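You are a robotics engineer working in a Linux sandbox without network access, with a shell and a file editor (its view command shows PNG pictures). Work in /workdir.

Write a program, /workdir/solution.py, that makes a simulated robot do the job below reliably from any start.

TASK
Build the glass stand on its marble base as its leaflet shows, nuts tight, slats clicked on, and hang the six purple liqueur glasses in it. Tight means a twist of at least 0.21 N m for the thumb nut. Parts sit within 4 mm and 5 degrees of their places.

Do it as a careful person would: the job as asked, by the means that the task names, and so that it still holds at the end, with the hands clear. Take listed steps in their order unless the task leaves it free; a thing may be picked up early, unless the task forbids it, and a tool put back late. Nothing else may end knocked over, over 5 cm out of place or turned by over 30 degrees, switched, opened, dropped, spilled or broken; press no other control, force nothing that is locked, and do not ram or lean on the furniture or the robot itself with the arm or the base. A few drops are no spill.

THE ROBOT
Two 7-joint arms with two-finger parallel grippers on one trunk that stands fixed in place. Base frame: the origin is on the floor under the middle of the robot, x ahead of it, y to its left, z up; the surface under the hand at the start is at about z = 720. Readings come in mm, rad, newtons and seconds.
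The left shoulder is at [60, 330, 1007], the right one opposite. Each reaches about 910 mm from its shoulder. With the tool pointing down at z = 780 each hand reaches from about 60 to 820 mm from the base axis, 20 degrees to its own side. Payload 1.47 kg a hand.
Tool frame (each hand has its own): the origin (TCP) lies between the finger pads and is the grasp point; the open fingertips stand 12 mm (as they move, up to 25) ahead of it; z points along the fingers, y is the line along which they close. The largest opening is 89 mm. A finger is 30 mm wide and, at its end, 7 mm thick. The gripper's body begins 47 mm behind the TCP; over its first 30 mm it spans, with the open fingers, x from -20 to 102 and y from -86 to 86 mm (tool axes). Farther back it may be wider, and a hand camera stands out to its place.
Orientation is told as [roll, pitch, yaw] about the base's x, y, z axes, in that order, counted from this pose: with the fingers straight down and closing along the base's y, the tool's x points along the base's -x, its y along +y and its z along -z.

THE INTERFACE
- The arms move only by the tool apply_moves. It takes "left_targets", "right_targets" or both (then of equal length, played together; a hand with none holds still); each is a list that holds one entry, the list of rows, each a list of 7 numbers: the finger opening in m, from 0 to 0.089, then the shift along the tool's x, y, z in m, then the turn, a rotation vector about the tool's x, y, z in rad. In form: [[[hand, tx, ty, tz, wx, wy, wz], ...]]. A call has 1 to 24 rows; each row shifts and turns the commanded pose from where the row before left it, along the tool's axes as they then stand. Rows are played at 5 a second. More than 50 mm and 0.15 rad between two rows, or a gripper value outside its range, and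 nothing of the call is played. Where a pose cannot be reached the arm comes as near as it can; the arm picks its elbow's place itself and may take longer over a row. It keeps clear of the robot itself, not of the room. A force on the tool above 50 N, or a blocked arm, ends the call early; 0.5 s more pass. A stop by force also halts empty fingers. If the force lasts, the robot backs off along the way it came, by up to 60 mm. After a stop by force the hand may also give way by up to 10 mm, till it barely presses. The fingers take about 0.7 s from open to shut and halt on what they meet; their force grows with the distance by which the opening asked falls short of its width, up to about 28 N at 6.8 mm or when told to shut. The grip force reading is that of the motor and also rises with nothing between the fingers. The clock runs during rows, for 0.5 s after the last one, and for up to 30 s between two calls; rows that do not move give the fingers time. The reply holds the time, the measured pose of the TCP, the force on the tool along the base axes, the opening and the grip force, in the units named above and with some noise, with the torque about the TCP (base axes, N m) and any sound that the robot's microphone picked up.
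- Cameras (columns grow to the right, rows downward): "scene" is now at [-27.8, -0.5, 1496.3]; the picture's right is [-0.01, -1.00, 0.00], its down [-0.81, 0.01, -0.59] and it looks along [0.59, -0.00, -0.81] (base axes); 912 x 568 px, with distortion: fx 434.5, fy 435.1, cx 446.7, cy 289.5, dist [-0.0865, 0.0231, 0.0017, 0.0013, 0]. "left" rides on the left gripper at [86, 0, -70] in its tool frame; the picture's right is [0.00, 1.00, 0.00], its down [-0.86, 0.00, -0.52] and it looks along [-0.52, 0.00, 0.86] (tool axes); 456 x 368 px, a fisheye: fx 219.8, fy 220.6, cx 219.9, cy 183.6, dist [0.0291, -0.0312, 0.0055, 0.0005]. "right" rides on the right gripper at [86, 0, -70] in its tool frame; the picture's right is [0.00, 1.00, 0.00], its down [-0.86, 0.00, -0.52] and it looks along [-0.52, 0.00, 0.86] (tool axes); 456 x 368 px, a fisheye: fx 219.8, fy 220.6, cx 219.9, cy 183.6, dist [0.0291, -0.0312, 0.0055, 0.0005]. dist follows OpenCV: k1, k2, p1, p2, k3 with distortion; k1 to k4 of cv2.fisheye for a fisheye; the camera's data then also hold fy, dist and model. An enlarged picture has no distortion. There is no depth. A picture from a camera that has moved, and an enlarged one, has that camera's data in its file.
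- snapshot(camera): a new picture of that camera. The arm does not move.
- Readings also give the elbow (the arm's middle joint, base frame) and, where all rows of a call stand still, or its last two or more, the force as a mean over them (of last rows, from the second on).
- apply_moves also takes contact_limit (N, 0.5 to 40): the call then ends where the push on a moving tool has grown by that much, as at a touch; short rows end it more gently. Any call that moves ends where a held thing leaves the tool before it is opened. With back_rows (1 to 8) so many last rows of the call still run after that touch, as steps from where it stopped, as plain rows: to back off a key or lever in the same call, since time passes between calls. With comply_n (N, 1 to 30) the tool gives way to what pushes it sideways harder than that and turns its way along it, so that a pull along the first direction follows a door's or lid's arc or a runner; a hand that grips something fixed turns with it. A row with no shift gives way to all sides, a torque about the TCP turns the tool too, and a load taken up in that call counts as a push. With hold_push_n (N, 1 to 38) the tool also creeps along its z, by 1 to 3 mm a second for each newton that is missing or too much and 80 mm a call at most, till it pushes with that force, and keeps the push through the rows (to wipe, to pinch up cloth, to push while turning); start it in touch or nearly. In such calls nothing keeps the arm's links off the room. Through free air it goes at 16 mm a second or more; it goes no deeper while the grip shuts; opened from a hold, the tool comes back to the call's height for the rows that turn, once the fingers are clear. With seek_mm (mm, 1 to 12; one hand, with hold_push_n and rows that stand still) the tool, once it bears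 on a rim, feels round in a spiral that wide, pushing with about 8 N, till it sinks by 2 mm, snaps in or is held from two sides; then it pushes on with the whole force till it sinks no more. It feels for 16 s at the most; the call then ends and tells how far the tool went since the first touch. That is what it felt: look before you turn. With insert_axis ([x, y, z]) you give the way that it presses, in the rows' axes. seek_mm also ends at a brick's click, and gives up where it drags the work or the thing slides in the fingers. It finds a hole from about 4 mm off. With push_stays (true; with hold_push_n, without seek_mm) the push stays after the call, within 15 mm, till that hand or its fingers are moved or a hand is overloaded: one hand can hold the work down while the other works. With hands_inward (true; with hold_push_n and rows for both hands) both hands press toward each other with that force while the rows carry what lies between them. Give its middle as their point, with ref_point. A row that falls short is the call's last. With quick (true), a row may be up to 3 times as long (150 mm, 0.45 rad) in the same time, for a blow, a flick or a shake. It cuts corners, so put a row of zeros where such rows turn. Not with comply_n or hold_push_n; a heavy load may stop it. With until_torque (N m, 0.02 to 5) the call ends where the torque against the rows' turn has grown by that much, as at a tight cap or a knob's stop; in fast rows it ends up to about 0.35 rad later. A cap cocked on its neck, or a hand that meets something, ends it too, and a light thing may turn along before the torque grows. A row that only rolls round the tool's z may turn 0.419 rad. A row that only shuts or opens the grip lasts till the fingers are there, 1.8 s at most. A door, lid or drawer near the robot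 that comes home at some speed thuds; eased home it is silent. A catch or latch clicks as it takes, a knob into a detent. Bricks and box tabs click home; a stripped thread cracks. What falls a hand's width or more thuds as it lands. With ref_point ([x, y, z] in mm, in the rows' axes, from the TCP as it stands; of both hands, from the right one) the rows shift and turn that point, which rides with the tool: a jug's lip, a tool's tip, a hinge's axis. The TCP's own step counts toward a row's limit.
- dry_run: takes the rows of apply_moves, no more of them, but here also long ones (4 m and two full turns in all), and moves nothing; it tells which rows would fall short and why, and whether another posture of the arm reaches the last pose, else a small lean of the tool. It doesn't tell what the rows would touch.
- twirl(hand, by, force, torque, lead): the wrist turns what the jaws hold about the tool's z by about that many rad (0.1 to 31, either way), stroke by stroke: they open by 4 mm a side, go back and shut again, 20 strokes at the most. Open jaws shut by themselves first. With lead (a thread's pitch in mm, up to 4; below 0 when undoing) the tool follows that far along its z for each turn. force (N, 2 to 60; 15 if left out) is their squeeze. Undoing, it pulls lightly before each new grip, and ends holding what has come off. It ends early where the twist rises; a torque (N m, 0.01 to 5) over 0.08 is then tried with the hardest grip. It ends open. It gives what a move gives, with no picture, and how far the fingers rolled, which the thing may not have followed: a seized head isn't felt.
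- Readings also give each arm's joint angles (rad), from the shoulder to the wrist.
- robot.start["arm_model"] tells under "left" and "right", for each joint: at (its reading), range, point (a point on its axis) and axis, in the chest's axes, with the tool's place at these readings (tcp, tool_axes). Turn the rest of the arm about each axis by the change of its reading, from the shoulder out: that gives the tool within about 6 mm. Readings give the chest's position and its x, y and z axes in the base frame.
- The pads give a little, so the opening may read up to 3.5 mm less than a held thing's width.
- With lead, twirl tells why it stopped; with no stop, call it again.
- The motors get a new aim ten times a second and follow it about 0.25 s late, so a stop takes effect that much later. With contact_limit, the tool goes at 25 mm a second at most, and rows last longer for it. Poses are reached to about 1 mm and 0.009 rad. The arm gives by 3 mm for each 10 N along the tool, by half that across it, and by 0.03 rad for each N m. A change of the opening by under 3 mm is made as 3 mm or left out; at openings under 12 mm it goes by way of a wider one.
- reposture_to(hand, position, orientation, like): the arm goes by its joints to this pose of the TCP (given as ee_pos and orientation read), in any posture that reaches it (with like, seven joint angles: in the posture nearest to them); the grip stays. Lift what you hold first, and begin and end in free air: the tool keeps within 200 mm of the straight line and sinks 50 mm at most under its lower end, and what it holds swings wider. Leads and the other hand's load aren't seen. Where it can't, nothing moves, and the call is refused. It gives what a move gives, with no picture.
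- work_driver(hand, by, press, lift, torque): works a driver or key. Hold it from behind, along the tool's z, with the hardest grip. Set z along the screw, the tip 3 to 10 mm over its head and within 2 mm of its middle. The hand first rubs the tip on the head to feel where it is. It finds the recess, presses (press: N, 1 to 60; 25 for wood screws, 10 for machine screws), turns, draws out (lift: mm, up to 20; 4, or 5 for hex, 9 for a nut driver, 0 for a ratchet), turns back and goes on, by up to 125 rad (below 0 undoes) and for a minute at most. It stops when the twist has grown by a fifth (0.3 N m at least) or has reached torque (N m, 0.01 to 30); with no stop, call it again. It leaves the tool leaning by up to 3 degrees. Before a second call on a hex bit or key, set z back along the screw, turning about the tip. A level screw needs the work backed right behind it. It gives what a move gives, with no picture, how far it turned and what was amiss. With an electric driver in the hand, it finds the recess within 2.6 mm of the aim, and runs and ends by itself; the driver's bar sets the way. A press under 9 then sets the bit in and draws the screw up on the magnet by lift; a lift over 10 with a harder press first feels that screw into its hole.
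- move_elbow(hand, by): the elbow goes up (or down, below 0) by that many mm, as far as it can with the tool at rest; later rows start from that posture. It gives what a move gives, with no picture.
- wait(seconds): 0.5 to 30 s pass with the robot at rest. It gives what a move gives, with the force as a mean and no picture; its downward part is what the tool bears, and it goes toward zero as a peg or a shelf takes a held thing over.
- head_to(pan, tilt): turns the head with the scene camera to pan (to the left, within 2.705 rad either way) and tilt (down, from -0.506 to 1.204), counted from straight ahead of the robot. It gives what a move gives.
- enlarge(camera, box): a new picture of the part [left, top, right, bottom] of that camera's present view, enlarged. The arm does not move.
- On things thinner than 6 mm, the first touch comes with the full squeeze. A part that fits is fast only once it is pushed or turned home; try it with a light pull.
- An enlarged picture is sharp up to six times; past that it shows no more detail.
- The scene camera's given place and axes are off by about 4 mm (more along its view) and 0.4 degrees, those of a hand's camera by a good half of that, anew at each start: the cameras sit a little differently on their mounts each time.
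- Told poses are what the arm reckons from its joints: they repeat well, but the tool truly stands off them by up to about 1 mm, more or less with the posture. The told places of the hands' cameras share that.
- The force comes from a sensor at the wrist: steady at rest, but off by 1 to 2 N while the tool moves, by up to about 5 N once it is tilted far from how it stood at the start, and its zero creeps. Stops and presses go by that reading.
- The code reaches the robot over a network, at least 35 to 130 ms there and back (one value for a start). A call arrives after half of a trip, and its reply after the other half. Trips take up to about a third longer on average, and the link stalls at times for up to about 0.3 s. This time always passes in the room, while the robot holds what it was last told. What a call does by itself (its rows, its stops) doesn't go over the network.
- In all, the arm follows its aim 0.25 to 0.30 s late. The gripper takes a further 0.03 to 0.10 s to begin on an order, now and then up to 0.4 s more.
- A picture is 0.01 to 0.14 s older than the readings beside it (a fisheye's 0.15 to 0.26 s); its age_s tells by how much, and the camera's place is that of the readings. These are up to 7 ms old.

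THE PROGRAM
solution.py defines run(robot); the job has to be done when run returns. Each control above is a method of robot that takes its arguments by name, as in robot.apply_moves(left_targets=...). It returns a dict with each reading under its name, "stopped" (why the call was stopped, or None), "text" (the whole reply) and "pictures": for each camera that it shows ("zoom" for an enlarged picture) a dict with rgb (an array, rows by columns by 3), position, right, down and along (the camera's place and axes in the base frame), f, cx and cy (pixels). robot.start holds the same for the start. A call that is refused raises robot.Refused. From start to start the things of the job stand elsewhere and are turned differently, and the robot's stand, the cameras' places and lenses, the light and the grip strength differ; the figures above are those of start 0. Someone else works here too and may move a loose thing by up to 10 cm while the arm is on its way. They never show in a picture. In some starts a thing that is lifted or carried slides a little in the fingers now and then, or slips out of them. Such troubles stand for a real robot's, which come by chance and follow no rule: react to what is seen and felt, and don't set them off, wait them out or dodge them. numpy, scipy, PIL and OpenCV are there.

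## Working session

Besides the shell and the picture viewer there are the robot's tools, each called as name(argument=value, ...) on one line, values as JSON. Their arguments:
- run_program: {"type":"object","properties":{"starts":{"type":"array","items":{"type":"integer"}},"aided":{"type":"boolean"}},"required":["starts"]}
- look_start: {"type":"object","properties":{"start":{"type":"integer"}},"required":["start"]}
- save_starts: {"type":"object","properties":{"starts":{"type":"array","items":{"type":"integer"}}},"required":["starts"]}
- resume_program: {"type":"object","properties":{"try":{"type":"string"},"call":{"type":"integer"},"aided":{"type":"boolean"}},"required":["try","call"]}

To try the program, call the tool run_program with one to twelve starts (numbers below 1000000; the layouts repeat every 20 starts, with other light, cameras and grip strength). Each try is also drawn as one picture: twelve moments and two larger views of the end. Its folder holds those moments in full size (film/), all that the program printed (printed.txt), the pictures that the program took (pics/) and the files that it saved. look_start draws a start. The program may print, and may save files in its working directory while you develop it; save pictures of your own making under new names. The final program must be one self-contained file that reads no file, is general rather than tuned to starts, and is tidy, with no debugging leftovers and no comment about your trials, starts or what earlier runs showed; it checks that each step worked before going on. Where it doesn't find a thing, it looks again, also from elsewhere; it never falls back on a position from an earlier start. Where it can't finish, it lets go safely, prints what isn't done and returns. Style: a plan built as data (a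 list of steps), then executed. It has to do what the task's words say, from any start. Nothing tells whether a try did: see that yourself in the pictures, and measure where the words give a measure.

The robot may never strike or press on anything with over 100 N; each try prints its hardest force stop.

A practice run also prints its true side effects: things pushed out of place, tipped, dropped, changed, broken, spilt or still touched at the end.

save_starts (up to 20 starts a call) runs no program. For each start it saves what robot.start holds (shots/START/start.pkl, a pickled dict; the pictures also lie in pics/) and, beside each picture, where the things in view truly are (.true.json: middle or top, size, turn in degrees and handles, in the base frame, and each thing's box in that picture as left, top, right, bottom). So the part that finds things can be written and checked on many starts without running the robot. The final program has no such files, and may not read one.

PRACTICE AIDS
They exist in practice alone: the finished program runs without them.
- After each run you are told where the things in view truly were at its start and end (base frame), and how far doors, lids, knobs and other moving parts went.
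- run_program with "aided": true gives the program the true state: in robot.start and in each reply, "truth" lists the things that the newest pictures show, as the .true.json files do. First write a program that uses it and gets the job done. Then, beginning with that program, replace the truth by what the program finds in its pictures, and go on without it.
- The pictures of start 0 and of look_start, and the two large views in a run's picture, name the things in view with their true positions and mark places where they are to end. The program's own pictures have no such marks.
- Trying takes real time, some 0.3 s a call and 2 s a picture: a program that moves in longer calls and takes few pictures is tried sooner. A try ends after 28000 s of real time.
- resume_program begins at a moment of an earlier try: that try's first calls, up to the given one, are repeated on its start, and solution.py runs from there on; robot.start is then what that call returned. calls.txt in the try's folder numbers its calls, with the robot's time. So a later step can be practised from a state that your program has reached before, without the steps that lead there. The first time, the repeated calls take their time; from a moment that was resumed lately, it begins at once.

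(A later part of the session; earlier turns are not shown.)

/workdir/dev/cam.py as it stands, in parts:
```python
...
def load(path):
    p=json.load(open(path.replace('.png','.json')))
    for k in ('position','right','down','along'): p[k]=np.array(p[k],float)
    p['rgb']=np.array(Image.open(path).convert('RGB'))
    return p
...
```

View /workdir/view/a.png

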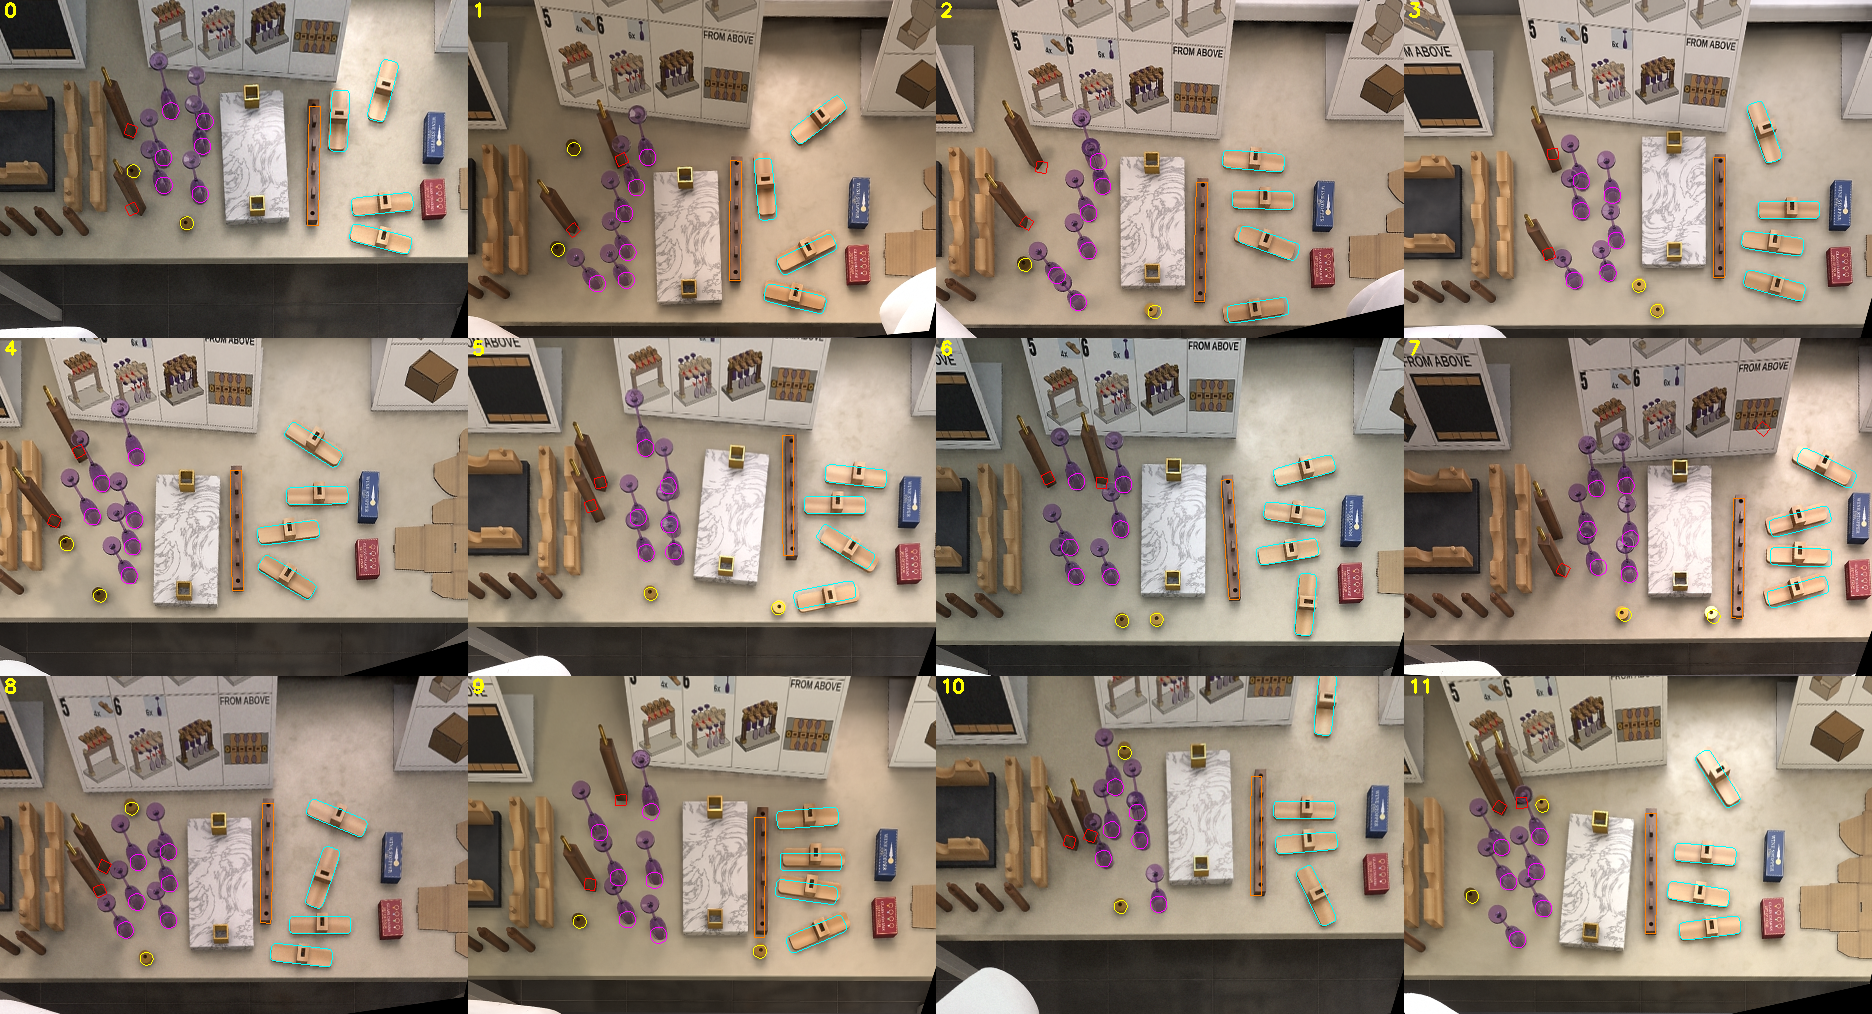

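View /workdir/view/b.png

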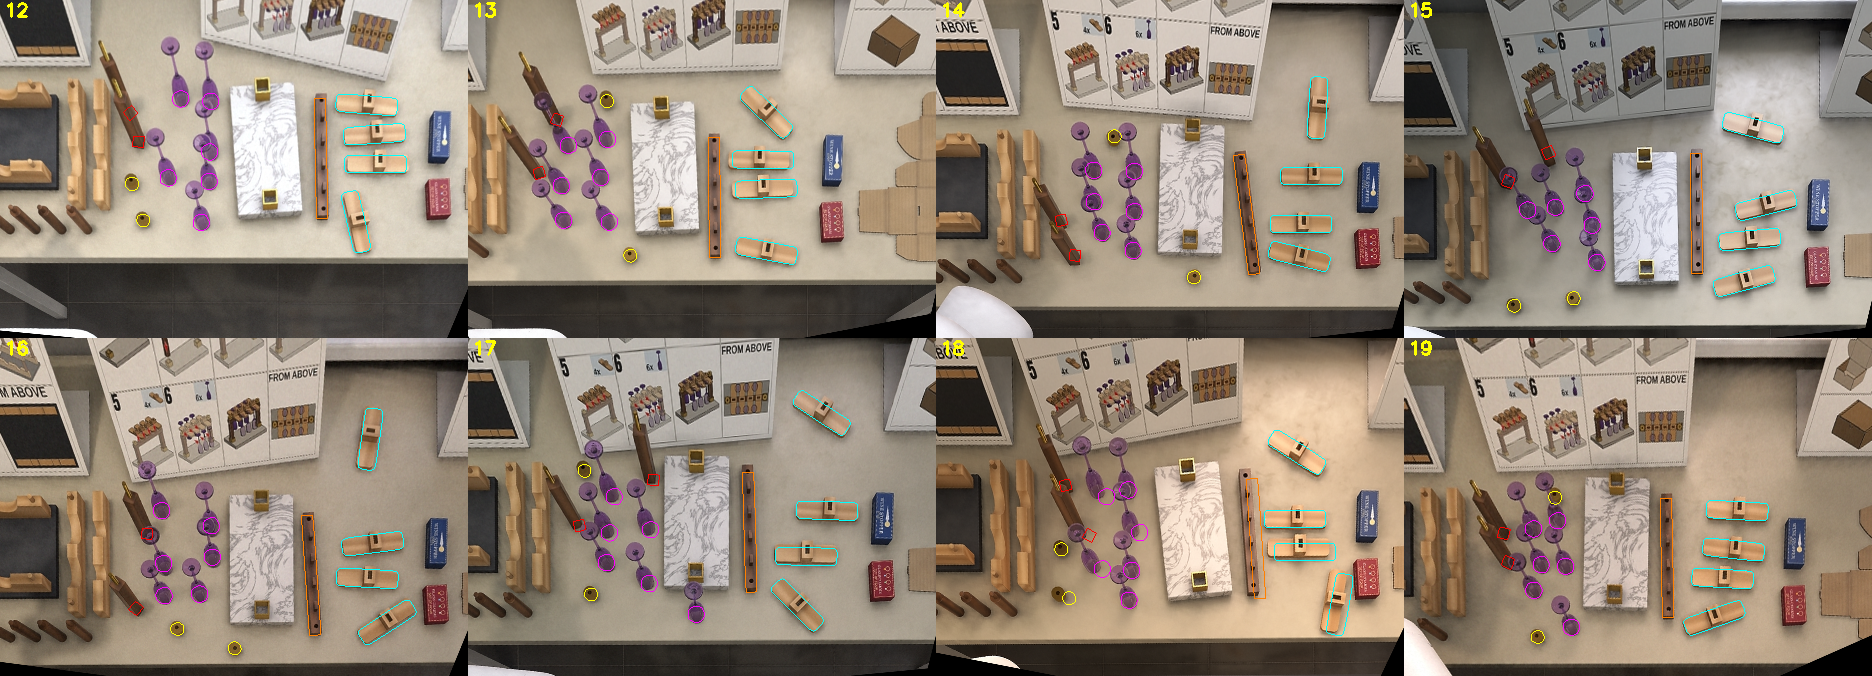

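```bash
cd /workdir && cat runs/014_start8/printed.txt | cut -c1-420 | head -70; echo ------; cat runs/015_start8/printed.txt | cut -c1-300 | head -70
```

```text
close nut (292.7 235.1 720.0 | 0.000 0.000 0.482) (290.2 235.4 720.0 | 0.000 0.000 0.952) 0.9719731411753307
down left (290.8 235.3 750.4 | -0.004 0.000 0.426) F [0.  0.2 0.3] T [-0.03  0.01  0.  ] w 37.3 |  | 
grip left (289.6 234.9 750.6 | -0.005 -0.000 0.426) F [0.1 0.  0.3] T [-0.01  0.02 -0.01] w 28.7 |  | 
lift left (289.9 235.7 775.2 | -0.004 0.000 0.426) F [ 0.2 -0.1 -0.3] T [0.01 0.03 0.  ] w 28.7 |  | 
inhand nut (-0.8 0.4 30.6 | -0.005 -0.002 -0.003) (-0.5 0.5 29.7 | -0.004 -0.005 -0.003) 0.98 115
inhand nut (-0.5 0.5 29.7 | -0.004 -0.005 -0.003) (-0.3 0.4 29.8 | -0.003 -0.005 -0.004) 1.0 114
stud (333.6 67.8 870.6 | 0.022 0.002 0.542) (332.3 68.4 870.6 | 0.022 0.002 0.542) 0.7155871671258897
over left (332.0 67.0 917.9 | 0.016 0.004 0.539) F [ 0.1  0.1 -0.2] T [-0.02  0.03  0.  ] w 28.7 |  | 
(332.4 67.3 900.3 | 0.017 0.005 0.539)
in left (332.7 67.7 908.0 | 0.016 0.001 0.539) F [-0.1  0.1  1.1] T [ 0.02 -0.02  0.  ] w 28.7 | stopped in row 8 (left hand): the force on the tool changed  | 
push left (332.9 67.3 908.0 | 0.021 0.002 0.539) F [-0.4 -0.5  4. ] T [-0.07  0.03 -0.01] w 28.7 |  | 
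twirl left (331.3 65.7 906.4 | 0.028 -0.009 -1.204) F [0.2 0.2 0.5] T [-0.03  0.04  0.  ] w 43.9 |  | fingers rolled: 17.453 strokes: 7
2]
right_mean force: [0.1, 0.11, 0.21]
right_wrist_torque: [-0.01, 0.0, -0.01]
right_grip_width: 40.3
right_grasp_force: 0.1
right_joint angles: [0.276, -0.738, -0.611, 2.452, -0.407, 1.347, -1.946]
right_elbow: [-91.0, -404.2, 1252.8]
chest position: [0.1, -0.0, 1007.0]
chest axes: [[1.0, 0.0, 0.0], [0.0, 1.0, 0.0], [0.0, 0.0, 1.0]]
head pan, tilt: [0.141, 1.011]
fingers rolled: 17.453
strokes: 7
twirl left (329.6 64.6 904.6 | 0.029 -0.002 -1.204) F [0.2 0.1 0.5] T [-0.01  0.04  0.  ] w 43.9 |  | fingers rolled: 15.708 strokes: 6
.1]
right_mean force: [0.1, -0.11, 0.24]
right_wrist_torque: [0.05, 0.03, 0.0]
right_grip_width: 40.3
right_grasp_force: 0.1
right_joint angles: [0.274, -0.738, -0.611, 2.452, -0.407, 1.347, -1.948]
right_elbow: [-91.0, -404.2, 1252.8]
chest position: [0.1, -0.0, 1007.0]
chest axes: [[1.0, 0.0, 0.0], [0.0, 1.0, 0.0], [0.0, 0.0, 1.0]]
head pan, tilt: [0.141, 1.011]
fingers rolled: 15.708
strokes: 6
twirl left (330.3 64.9 904.1 | 0.023 -0.002 1.056) F [-0.1 -0.1  0.6] T [ 0.01  0.   -0.01] w 43.6 | the twist at the wrist rose to the torque asked for | fingers rolled: 4.957 strokes: 4 stopped: the twist at the wrist rose to the torque asked for
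[0.05, 0.04, 0.01]
right_grip_width: 40.3
right_grasp_force: 0.0
right_joint angles: [0.274, -0.738, -0.611, 2.452, -0.407, 1.347, -1.948]
right_elbow: [-91.0, -404.2, 1252.8]
chest position: [0.1, -0.0, 1007.0]
chest axes: [[1.0, 0.0, 0.0], [0.0, 1.0, 0.0], [0.0, 0.0, 1.0]]
head pan, tilt: [0.141, 1.011]
fingers rolled: 4.957
strokes: 4
stopped: the twist at the wrist rose to the torque asked for
twirl left (330.2 64.7 904.2 | 0.024 -0.002 0.984) F [0.  0.  0.7] T [ 0.   -0.01 -0.01] w 42.9 | the twist at the wrist rose to the torque asked for | fingers rolled: 0.035 strokes: 2 stopped: the twist at the wrist rose to the torque asked for
 [0.04, 0.06, 0.0]
right_grip_width: 40.3
right_grasp_force: 0.1
right_joint angles: [0.274, -0.738, -0.611, 2.452, -0.407, 1.347, -1.948]
right_elbow: [-91.0, -404.2, 1252.8]
chest position: [0.1, -0.0, 1007.0]
chest axes: [[1.0, 0.0, 0.0], [0.0, 1.0, 0.0], [0.0, 0.0, 1.0]]
head pan, tilt: [0.141, 1.011]
fingers rolled: 0.035
strokes: 2
stopped: the twist at the wrist rose to the torque asked for
------
close slat (472.4 -157.3 720.0 | 0.000 0.000 -1.900) (469.3 -157.4 720.0 | 0.000 0.000 -1.897) 0.9639426224317938
down right (469.4 -157.2 752.7 | 0.004 -0.004 -1.899) F [-0.1 -0.2  0.1] T [ 0.02 -0.02  0.  ] w 33.3 |  | 
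grip right (468.8 -156.9 752.8 | -0.004 -0.004 -1.899) F [ 0.2 -0.1  0.2] T [ 0.02 -0.01  0.01] w 24.1 |  | 
lift right (468.6 -157.7 777.4 | -0.004 -0.006 -1.899) F [ 0.  -0.3 -0.1] T [ 0.03 -0.01  0.  ] w 24.1 |  | 
inhand slat (-0.3 0.5 32.8 | 0.005 0.002 -0.002) (0.3 -0.3 32.6 | 0.006 0.004 -0.003) 0.95 542
inhand slat (0.3 -0.3 32.6 | 0.006 0.004 -0.003) (0.4 -0.4 32.7 | 0.003 0.008 -0.005) 0.97 542
beam (451.6 70.4 852.0 | 0.000 0.000 0.019) (452.0 70.1 852.0 | 0.000 0.000 0.019) 0.8526423679387527
over right (478.0 70.8 920.7 | 0.000 -0.003 0.010) F [-0.1 -0.4 -0.6] T [ 0.05 -0.03  0.01] w 24.1 |  | 
(478.1 70.9 902.7 | 0.003 -0.008 0.014)
in right (478.0 71.1 904.0 | 0.002 -0.003 0.012) F [-0.1 -0.2  0.6] T [0.03 0.02 0.01] w 24.1 | stopped in row 11 (right hand): the force on the tool change | 
push 8 right (478.2 71.4 903.8 | 0.003 -0.005 0.012) F [-1.1 -1.1  7.2] T [-0.04  0.1   0.01] w 24.1 |  | 
push 15 right (478.5 72.1 902.9 | 0.003 -0.005 0.012) F [-2.9 -2.8 14.4] T [-0.25  0.29  0.01] w 24.1 |  | heard: snap
push 22 right (478.9 73.0 902.8 | 0.004 -0.007 0.012) F [-4.7 -4.3 21.6] T [-0.38  0.4   0.03] w 24.1 |  | 
push 30 right (479.5 73.5 902.5 | 0.005 -0.008 0.014) F [-6.5 -5.6 29.8] T [-0.52  0.53  0.02] w 24.1 |  | 
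push 37 right (479.7 74.1 902.9 | 0.005 -0.010 0.014) F [-8.4 -6.9 36.9] T [-0.63  0.65 -0.01] w 24.1 |  | 
ease right (479.7 74.4 902.9 | 0.005 -0.009 0.013) F [-7.2 -6.4 34.5] T [-0.62  0.6  -0.01] w 24.1 |  | 
tug right (479.4 74.0 902.9 | 0.007 -0.009 0.012) F [-6.7 -5.3 30.1] T [-0.51  0.52 -0.03] w 24.1 |  | 
placed (478.0 70.6 870.0 | 0.000 0.000 0.019) (477.6 70.8 870.2 | 0.004 0.006 0.021) 0.9665810258717606
close slat (604.9 -188.8 720.0 | 0.000 0.000 -0.399) (601.0 -189.1 720.0 | 0.000 0.000 -0.397) 0.9766043595357967
down right (600.7 -189.4 753.1 | 0.000 0.000 -0.403) F [ 0.3 -0.2  0.3] T [0.03 0.03 0.  ] w 32.7 |  | 
grip right (601.2 -189.4 752.7 | 0.000 0.000 -0.395) F [-0.1 -0.1  0.4] T [ 0.   -0.02  0.  ] w 24.1 |  | 
lift right (600.7 -189.3 777.5 | -0.001 -0.002 -0.395) F [ 0.  -0.2  0. ] T [ 0.03 -0.01  0.  ] w 24.1 |  | 
inhand slat (0.3 0.2 32.7 | 0.000 0.000 0.002) (0.2 -0.4 32.5 | -0.000 0.007 -0.006) 0.94 541
inhand slat (0.2 -0.4 32.5 | -0.000 0.007 -0.006) (0.0 -0.3 32.2 | -0.003 0.009 -0.008) 0.94 539
beam (451.6 70.4 852.0 | 0.000 0.000 0.019) (452.0 70.5 852.0 | 0.000 0.000 0.019) 0.698502996221239
over right (425.5 70.2 920.1 | -0.004 -0.010 0.012) F [ 0.2  0.1 -0.2] T [-0.02  0.03  0.  ] w 24.1 |  | 
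(425.7 70.4 902.2 | -0.003 -0.009 0.011)
in right (425.8 70.6 904.1 | -0.003 -0.007 0.012) F [-0.2 -0.3  1.2] T [0.   0.05 0.  ] w 24.1 | stopped in row 10 (right hand): the force on the tool change | 
push 8 right (426.3 70.9 903.7 | -0.002 -0.007 0.012) F [-1.7 -0.8  8.2] T [-0.05  0.2   0.01] w 24.1 |  | 
push 15 right (426.2 71.5 902.8 | -0.002 -0.007 0.012) F [-2.4 -2.3 14.2] T [-0.18  0.29 -0.01] w 24.1 |  | heard: snap
push 22 right (426.5 71.7 902.7 | -0.002 -0.009 0.012) F [-4.4 -3.5 21.5] T [-0.29  0.37 -0.02] w 24.1 |  | 
push 30 right (427.2 72.9 902.7 | -0.002 -0.009 0.012) F [-6.4 -5.3 29.4] T [-0.46  0.52 -0.05] w 24.1 |  | 
push 37 right (427.2 73.7 902.8 | -0.002 -0.011 0.012) F [-7.8 -6.5 36.5] T [-0.6   0.61 -0.06] w 24.1 |  | 
ease right (427.6 73.7 902.9 | -0.002 -0.011 0.012) F [-7.5 -5.5 35.2] T [-0.6   0.58 -0.04] w 24.1 |  | 
tug right (427.2 73.3 902.8 | -0.002 -0.011 0.012) F [-6.4 -4.5 29.7] T [-0.49  0.5  -0.04] w 24.1 |  | 
placed (426.0 70.0 870.0 | 0.000 0.000 0.019) (425.7 70.1 870.0 | 0.004 0.005 0.021) 0.96674562577929
CHECKPOINT slats call 226
close glass (460.1 185.4 720.0 | 0.000 0.000 0.524) (457.2 185.6 720.0 | 0.000 0.000 0.524) 0.6052857657282729
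down left (457.6 185.8 845.5 | 0.001 0.005 0.525) F [0.2 0.5 1.2] T [-0.04  0.02  0.01] w 45.2 |  | 
grip left (456.8 185.6 845.1 | 0.000 0.000 0.522) F [0.2 0.2 0.7] T [-0.03  0.05  0.  ] w 35.6 |  | 
lift left (456.8 186.1 870.0 | 0.000 0.000 0.522) F [0.4 0.3 0.3] T [-0.05  0.06 -0.01] w 35.6 |  | 
inhand glass (-0.4 -0.2 125.1 | 0.000 0.000 -0.002) (-1.0 -0.3 125.9 | 0.004 0.002 -0.002) 0.66 241
inhand glass (-1.0 -0.3 125.9 | 0.004 0.002 -0.002) (-0.8 -0.4 126.1 | 0.006 0.004 -0.002) 0.59 241
slid left (450.3 116.8 907.6 | 0.002 0.002 1.583) F [0.2 0.  0.3] T [ 0.    0.04 -0.01] w 35.6 |  | 
lowered left (451.3 117.2 900.9 | -0.000 0.010 1.592) F [-0.1  0.7  1.4] T [-0.04  0.01  0.01] w 35.6 | stopped in row 10 (left hand): the force on the tool changed | 
(451.0 117.2 895.9 | 0.002 0.004 1.588)
open left (450.2 117.0 900.7 | -0.000 0.010 1.592) F [0.3 0.  0.6] T [-0.01  0.05  0.  ] w 45.9 |  | 
placed (450.7 118.4 770.0 | 0.000 0.000 1.590) (451.0 117.8 769.7 | 0.001 -0.006 1.590) 0.6175933850389955
```

```bash
cd /workdir && cat runs/013_start8/printed.txt | cut -c1-260 | head -90; ls runs/015_start8 | head -50
```

```text
cal1 (332.9 67.4 740.0 | 0.000 0.000 0.039) 0.9164252366855761 [-0.37 -0.09  0.55] [1.2  3.22 2.11]
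stud [118.52  -0.92 163.  ] 0.7126617529099075
stud [-117.44   -0.67  163.  ] 0.9554017207347423
pitch 235.9601304079435
close beam (504.5 -32.8 720.0 | 0.000 0.000 -0.020) (501.1 -33.2 720.0 | 0.000 0.000 -0.018) 0.936812653929493
down right (501.7 -33.5 748.8 | -0.009 0.000 -0.018) F [ 0.  -0.1  0.2] T [ 0.02 -0.01  0.02] w 32.7 |  | 
grip right (501.8 -33.5 749.1 | 0.000 0.002 -0.018) F [-0.2 -0.2  0. ] T [ 0.03 -0.05  0.  ] w 24.1 |  | 
lift right (501.4 -33.7 773.1 | 0.000 0.002 -0.018) F [-0.4  0.  -0.9] T [-0.01 -0.07 -0.01] w 24.1 |  | 
inhand beam (0.7 0.3 29.1 | -0.000 -0.002 -0.000) (0.7 -0.2 28.2 | -0.007 0.001 -0.002) 0.93 505
inhand beam (0.7 -0.2 28.2 | -0.007 0.001 -0.002) (1.0 -0.6 28.5 | -0.013 0.001 -0.004) 0.91 512
over right (452.3 69.7 915.6 | -0.016 -0.000 0.011) F [-0.3 -0.2 -0.4] T [ 0.03 -0.05  0.01] w 24.1 |  | 
(452.0 70.2 880.5 | -0.013 -0.001 0.013)
in right (452.0 71.1 881.2 | -0.005 0.002 0.012) F [-1.  -0.8  4.8] T [ 0.   -0.03  0.04] w 24.1 |  | 
push right (452.4 71.3 881.1 | -0.005 0.002 0.012) F [-1.8 -1.5  9.4] T [-0.13  0.08  0.04] w 24.1 |  | 
open right (452.2 71.2 881.1 | -0.007 0.002 0.012) F [-0.2 -0.1  0.4] T [ 0.01 -0.03 -0.01] w 40.3 |  | 
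placed (451.0 69.2 852.0 | 0.000 0.000 0.017) (451.6 70.4 852.4 | 0.022 0.002 0.019) 0.9374833926619613
CHECKPOINT beam call 144
calls.txt
d001_close.jpg
d002_held.jpg
d003_held.jpg
d004_tenon.jpg
d005_on.jpg
d006_placed.jpg
d007_close.jpg
d008_held.jpg
d009_held.jpg
d010_tenon.jpg
d011_on.jpg
d012_placed.jpg
d013_close.jpg
d014_held.jpg
d015_held.jpg
d016_entry.jpg
d017_slid.jpg
d018_low.jpg
d019_open.jpg
d020_placed.jpg
film
film.png
pics
printed.txt
solution.py
```

```bash
cd /workdir && python - <<'E'
import pickle
for s in range(20):
    d=pickle.load(open(f'shots/{s}/start.pkl','rb'))
    print(s,d['left_ee_pos'],d['left_joint angles'],d['right_ee_pos'],d['right_joint angles'],d['head pan, tilt'])
print([ (j['range']) for j in d['arm_model']['left']['joints']] if 'joints' in d['arm_model']['left'] else d['arm_model']['left'])
E
head -12 runs/016_start10/printed.txt | cut -c1-200; head -6 runs/012_start8/printed.txt | cut -c1-200; grep -h -i -A3 "reposture" runs/*/calls.txt | head -20; cat dev/ex.py | head -50
```

```text
0 [451.5, 101.6, 1041.9] [0.51, -0.089, 0.019, 1.923, 0.0, 1.306, -2.615] [437.0, -294.3, 1050.3] [1.098, -0.529, -0.789, 2.126, -0.374, 1.419, -2.704] [-0.007, 0.935]
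1 [423.3, 186.4, 1015.6] [1.415, -0.489, -0.867, 2.183, -0.38, 1.309, -2.429] [594.6, -258.1, 963.9] [-0.688, 0.37, 0.953, 1.749, -0.323, 1.19, -2.787] [0.089, 1.035]
2 [487.8, 217.2, 980.3] [-1.285, 0.71, 1.845, 2.063, -0.696, 1.367, -2.334] [578.1, -253.8, 963.6] [-0.754, 0.314, 1.012, 1.82, -0.29, 1.166, -2.791] [0.225, 1.044]
3 [446.5, 121.1, 989.9] [0.513, -0.113, -0.017, 2.1, -0.002, 1.155, -2.644] [390.1, -249.4, 1072.4] [1.243, -0.688, -0.703, 2.164, -0.424, 1.541, -2.466] [0.03, 1.031]
4 [478.4, 351.4, 1038.5] [1.237, -0.503, -1.052, 2.032, -0.44, 1.395, -2.813] [379.5, -95.7, 1062.2] [0.878, -0.288, -0.211, 2.056, -0.061, 1.368, -2.456] [0.276, 0.976]
5 [508.7, 157.7, 979.3] [0.23, 0.03, 0.138, 1.97, -0.005, 1.141, -2.77] [422.5, -188.6, 1023.1] [1.415, -0.503, -0.86, 2.169, -0.386, 1.333, -2.426] [-0.03, 0.948]
6 [442.7, 134.7, 1044.7] [0.862, -0.18, -0.356, 1.998, -0.065, 1.312, -2.615] [458.4, -263.4, 972.2] [1.374, -0.503, -1.056, 2.238, -0.464, 1.206, -2.59] [0.035, 0.988]
7 [450.4, 108.1, 987.7] [0.483, -0.08, 0.033, 2.072, 0.002, 1.15, -2.625] [421.9, -309.4, 1012.0] [1.162, -0.672, -0.867, 2.264, -0.506, 1.381, -2.618] [-0.059, 0.997]
8 [403.1, 227.4, 1071.3] [0.904, -0.473, -0.476, 2.135, -0.213, 1.436, -2.641] [460.8, -206.6, 976.2] [1.349, -0.316, -0.96, 2.192, -0.283, 1.15, -2.611] [0.141, 1.011]
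9 [430.0, 171.9, 1038.7] [0.689, -0.267, -0.251, 2.103, -0.068, 1.3, -2.676] [433.4, -161.8, 1025.0] [1.447, -0.391, -0.878, 2.107, -0.309, 1.306, -2.452] [0.009, 0.974]
10 [473.9, 638.5, 990.9] [-0.585, 0.14, -0.059, 1.803, 0.009, 1.197, 2.496] [538.4, -259.0, 1001.3] [-1.251, 0.435, 1.607, 1.89, -0.452, 1.299, -2.651] [0.059, 0.967]
11 [397.9, 237.2, 1054.0] [1.429, -0.749, -0.82, 2.178, -0.52, 1.536, -2.354] [456.5, -76.7, 969.0] [0.482, 0.003, 0.087, 2.033, 0.0, 1.107, -2.574] [0.213, 0.956]
12 [449.2, 110.4, 1050.1] [0.564, -0.11, -0.045, 1.923, -0.005, 1.328, -2.623] [455.9, -269.3, 1005.9] [1.51, -0.684, -1.073, 2.155, -0.6, 1.393, -2.471] [-0.096, 0.939]
13 [417.8, 319.1, 1019.4] [0.459, -0.435, -0.36, 2.281, -0.157, 1.278, -2.965] [436.6, -152.9, 1055.8] [1.504, -0.377, -0.895, 2.004, -0.3, 1.391, -2.442] [0.187, 0.923]
14 [616.2, 238.0, 973.7] [-0.518, 0.429, 0.84, 1.613, -0.335, 1.248, -2.759] [569.0, -306.0, 987.8] [1.963, -0.703, -1.555, 1.792, -0.714, 1.408, -2.592] [0.112, 0.888]
15 [434.8, 160.2, 1051.6] [1.052, -0.276, -0.548, 2.037, -0.147, 1.342, -2.587] [436.7, -153.6, 1064.1] [1.454, -0.356, -0.855, 1.981, -0.271, 1.405, -2.466] [0.106, 1.014]
16 [380.6, 88.9, 1067.3] [0.815, -0.265, -0.147, 2.023, -0.04, 1.382, -2.461] [450.3, -292.3, 1004.8] [1.288, -0.578, -0.979, 2.196, -0.485, 1.326, -2.621] [-0.129, 1.018]
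17 [409.8, 214.2, 1046.1] [0.656, -0.391, -0.279, 2.182, -0.106, 1.339, -2.721] [427.4, -178.8, 1052.0] [1.457, -0.476, -0.86, 2.07, -0.361, 1.405, -2.424] [0.096, 1.002]
18 [488.8, 126.6, 980.1] [0.36, 0.009, 0.086, 1.993, -0.002, 1.14, -2.697] [439.4, -318.0, 996.8] [1.227, -0.651, -0.969, 2.248, -0.539, 1.339, -2.635] [-0.19, 0.976]
19 [470.6, 312.8, 973.1] [-1.379, 1.218, 2.007, 2.135, -1.037, 1.724, -2.265] [444.8, -129.0, 1018.1] [0.759, -0.152, -0.26, 2.053, -0.042, 1.236, -2.625] [0.415, 1.052]
{'at': [-1.37916, 1.21824, 2.00783, 2.13384, -1.03725, 1.72386, -2.26544], 'range': [[-3.05433, 3.05433], [-2.02458, 2.05949], [-3.05433, 3.05433], [-0.05236, 3.15905], [-3.05433, 3.05433], [-1.65806, 3.10669], [-3.05433, 3.05433]], 'point': [[60.0, 330.0, 0.0], [60.0, 330.0, 0.0], [112.4, 599.9, 101.2], [157.6, 583.3, 122.0], [421.8, 370.7, 213.0], [421.8, 370.7, 213.0], [470.6, 312.5, 116.0]], 'axis': [[0.0, 0.0, -1.0], [-0.9817, 0.1905, 0.0], [-0.1788, -0.9213, -0.3453], [0.4751, 0.2265, -0.8503], [-0.6331, 0.7591, -0.1516], [0.7678, 0.6407, 0.0014], [-0.0006, -0.0015, 1.0]], 'slides': [False, False, False, False, False, False, False], 'tcp': [470.7, 312.7, -33.8], 'tool_axes': [[-1.0, -0.0007, -0.0006], [-0.0007, 1.0, 0.0015], [0.0006, 0.0015, -1.0]]}
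park left (329.7 479.3 997.6 | 0.002 -0.005 1.302) F [-0.2 -0.3 -0.3] T [ 0.05 -0.04  0.  ] w 88.9 |  | 
[-0.099, -0.623, -0.33, 2.478, -0.201, 1.262, -2.15]
park right (329.2 -480.0 1000.6 | 0.002 -0.001 -1.304) F [0.2 0.2 0.1] T [-0.03  0.03  0.  ] w 88.9 |  | 
[-2.56, 0.922, 2.354, 2.426, -0.6, 1.482, -1.742]
base (624.1 -23.4 720.0 | 0.000 0.000 0.026)
post ['(547.4 257.5 720.0 | 0.000 0.000 1.446)', '(561.9 212.2 720.0 | 0.000 0.000 1.473)'] [0.88, 0.8, 0.5]
beam ['(567.9 -158.0 720.0 | 0.000 0.000 -0.002)'] [0.94, 0.69]
nut ['(749.5 140.4 720.0 | 0.000 0.000 0.171)', '(407.0 149.7 720.0 | 0.000 0.000 0.324)'] [0.96, 0.91, 0.41]
slat ['(622.1 -259.2 720.0 | 0.000 0.000 -0.004)', '(549.0 -263.4 720.0 | 0.000 0.000 0.088)', '(431.6 -285.1 720.0 | 0.000 0.000 2.022)', '(923.7 -200.8 720.0 | 0.000 0.000 0.457)'] [0.95, 0.94, 0.92
glass ['(576.3 165.4 720.0 | 0.000 0.000 -0.000)', '(413.4 64.7 720.0 | 0.000 0.000 -0.000)', '(673.3 161.9 720.0 | 0.000 0.000 -0.000)', '(511.7 184.0 720.0 | 0.000 0.000 -0.000)', '(616.0 108.3 720.
cal0 (626.7 -18.7 720.0 | 0.000 0.000 0.032) 0.41811353165448717
cal1 (626.3 -16.7 720.0 | 0.000 0.000 0.030) 0.40581890879818794 [ 2.66 -0.58 -2.74] [-3.24  0.39 -1.12]
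park left (329.5 479.9 999.7 | -0.005 -0.001 1.299) F [ 0.2  0.2 -0.1] T [-0.02  0.03  0.  ] w 88.8 | None | left joints allow a turn about the tool's z of: [2.094, -6.283]
[0.283, -0.74, -0.616, 2.45, -0.407, 1.349, -1.95]
park right (329.8 -480.3 1000.2 | 0.004 -0.002 -1.300) F [-0.2 -0.1 -0.1] T [ 0.03 -0.03  0.01] w 88.8 | None | right joints allow a turn about the tool's z of: [6.283, -2.094]
[0.483, -0.853, -0.742, 2.435, -0.536, 1.428, -1.817]
base (454.2 70.2 720.0 | 0.000 0.000 0.019)
post ['(447.4 341.3 720.0 | 0.000 0.000 0.365)', '(496.1 328.9 720.0 | 0.000 0.000 1.272)'] [0.88, 0.79, 0.59]
import numpy as np, sys, pickle, time
from scipy.spatial.transform import Rotation as Rot
sys.path.insert(0,'/workdir/dev')
from cam import project
R0=np.diag([-1.,1,-1])
def rot(yaw=0,pitch=0,roll=0): return Rot.from_euler('xyz',[roll,pitch,yaw]).as_matrix()@R0
class Arm:
    def __init__(s,robot,name):
        s.r=robot; s.n=name; s.last=robot.start; s.g=robot.start[name+'_grip_width']/1000; s.g=min(s.g,0.089)
    def pose(s):
        o=s.last[s.n+'_orientation']
        return np.array(s.last[s.n+'_ee_pos']),rot(o[2],o[1],o[0])
    def rows(s,p,R,step=40,g=None):
        p0,Ra=s.pose(); p=np.array(p,float)
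        w=Rot.from_matrix(Ra.T@R).as_rotvec()
        n=int(max(1,np.ceil(np.linalg.norm(p-p0)/step),np.ceil(np.linalg.norm(w)/0.14)))
        out=[]
        for i in range(n):
            Ri=Ra@Rot.from_rotvec(w*i/n).as_matrix()
            out.append([s.g]+list(Ri.T@(p-p0)/n/1000)+list(w/n))
        return [[float(v) for v in r] for r in out]
    def play(s,rows,**k):
        for i in range(0,len(rows),24):
            s.last=s.r.apply_moves(**{s.n+'_targets':[rows[i:i+24]]},**k)
            if s.last['stopped']: break
        return s.last
    def go(s,p,R,step=40,still=0,**k):
        return s.play(s.rows(p,R,step)+[[s.g,0,0,0,0,0,0]]*still,**k)
    def grip(s,mm):
        s.g=mm/1000; return s.play([[s.g,0,0,0,0,0,0]])
    def brief(s,tag=''):
        L=s.last; n=s.n
        print(tag,'t',L['time_s'],L[n+'_ee_pos'],L[n+'_orientation'],'F',L[n+'_ft_force'],'T',L[n+'_wrist_torque'],'w',L[n+'_grip_width'],L[n+'_grasp_force'],L['stopped'], [l for l in L['text'].split('\n') if not l.startswith(('left_','right_','time_s','chest','head'))])
    def zoom(s,X,half=38):
        if 'pictures' not in s.last or s.n not in s.last['pictures']: pic=s.r.snapshot(camera=s.n)['pictures'][s.n]
        else: pic=s.last['pictures'][s.n]
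        u,v=project(pic,X); h=half*368/456
        return s.r.enlarge(camera=s.n,box=[int(u-half),int(v-h),int(u+half),int(v+h)])
def aim(s,X,mm):
    p,R=s.pose()
    C=np.array([[0,1,0],[-0.856,0,-0.517],[-0.517,0,0.856]])@R.T
    cam={'position':p+R@[86,0,-70],'right':C[0],'down':C[1],'along':C[2],'f':219.8,'fy':220.6,'cx':219.9,'cy':183.6,'model':'fisheye','dist':[0.0291,-0.0312,0.0055,0.0005]}
    u,v=project(cam,X); h=max(30,220*mm/2/np.linalg.norm(np.array(X)-cam['position']))
    h=min(h,150); u=np.clip(u,h+1,455-h); v=np.clip(v,h+1,367-h)
    r=s.r.enlarge(camera=s.n,box=[float(u-h),float(v-h),float(u+h),float(v+h)])
    return r['pictures']['zoom']
Arm.aim=aim
```

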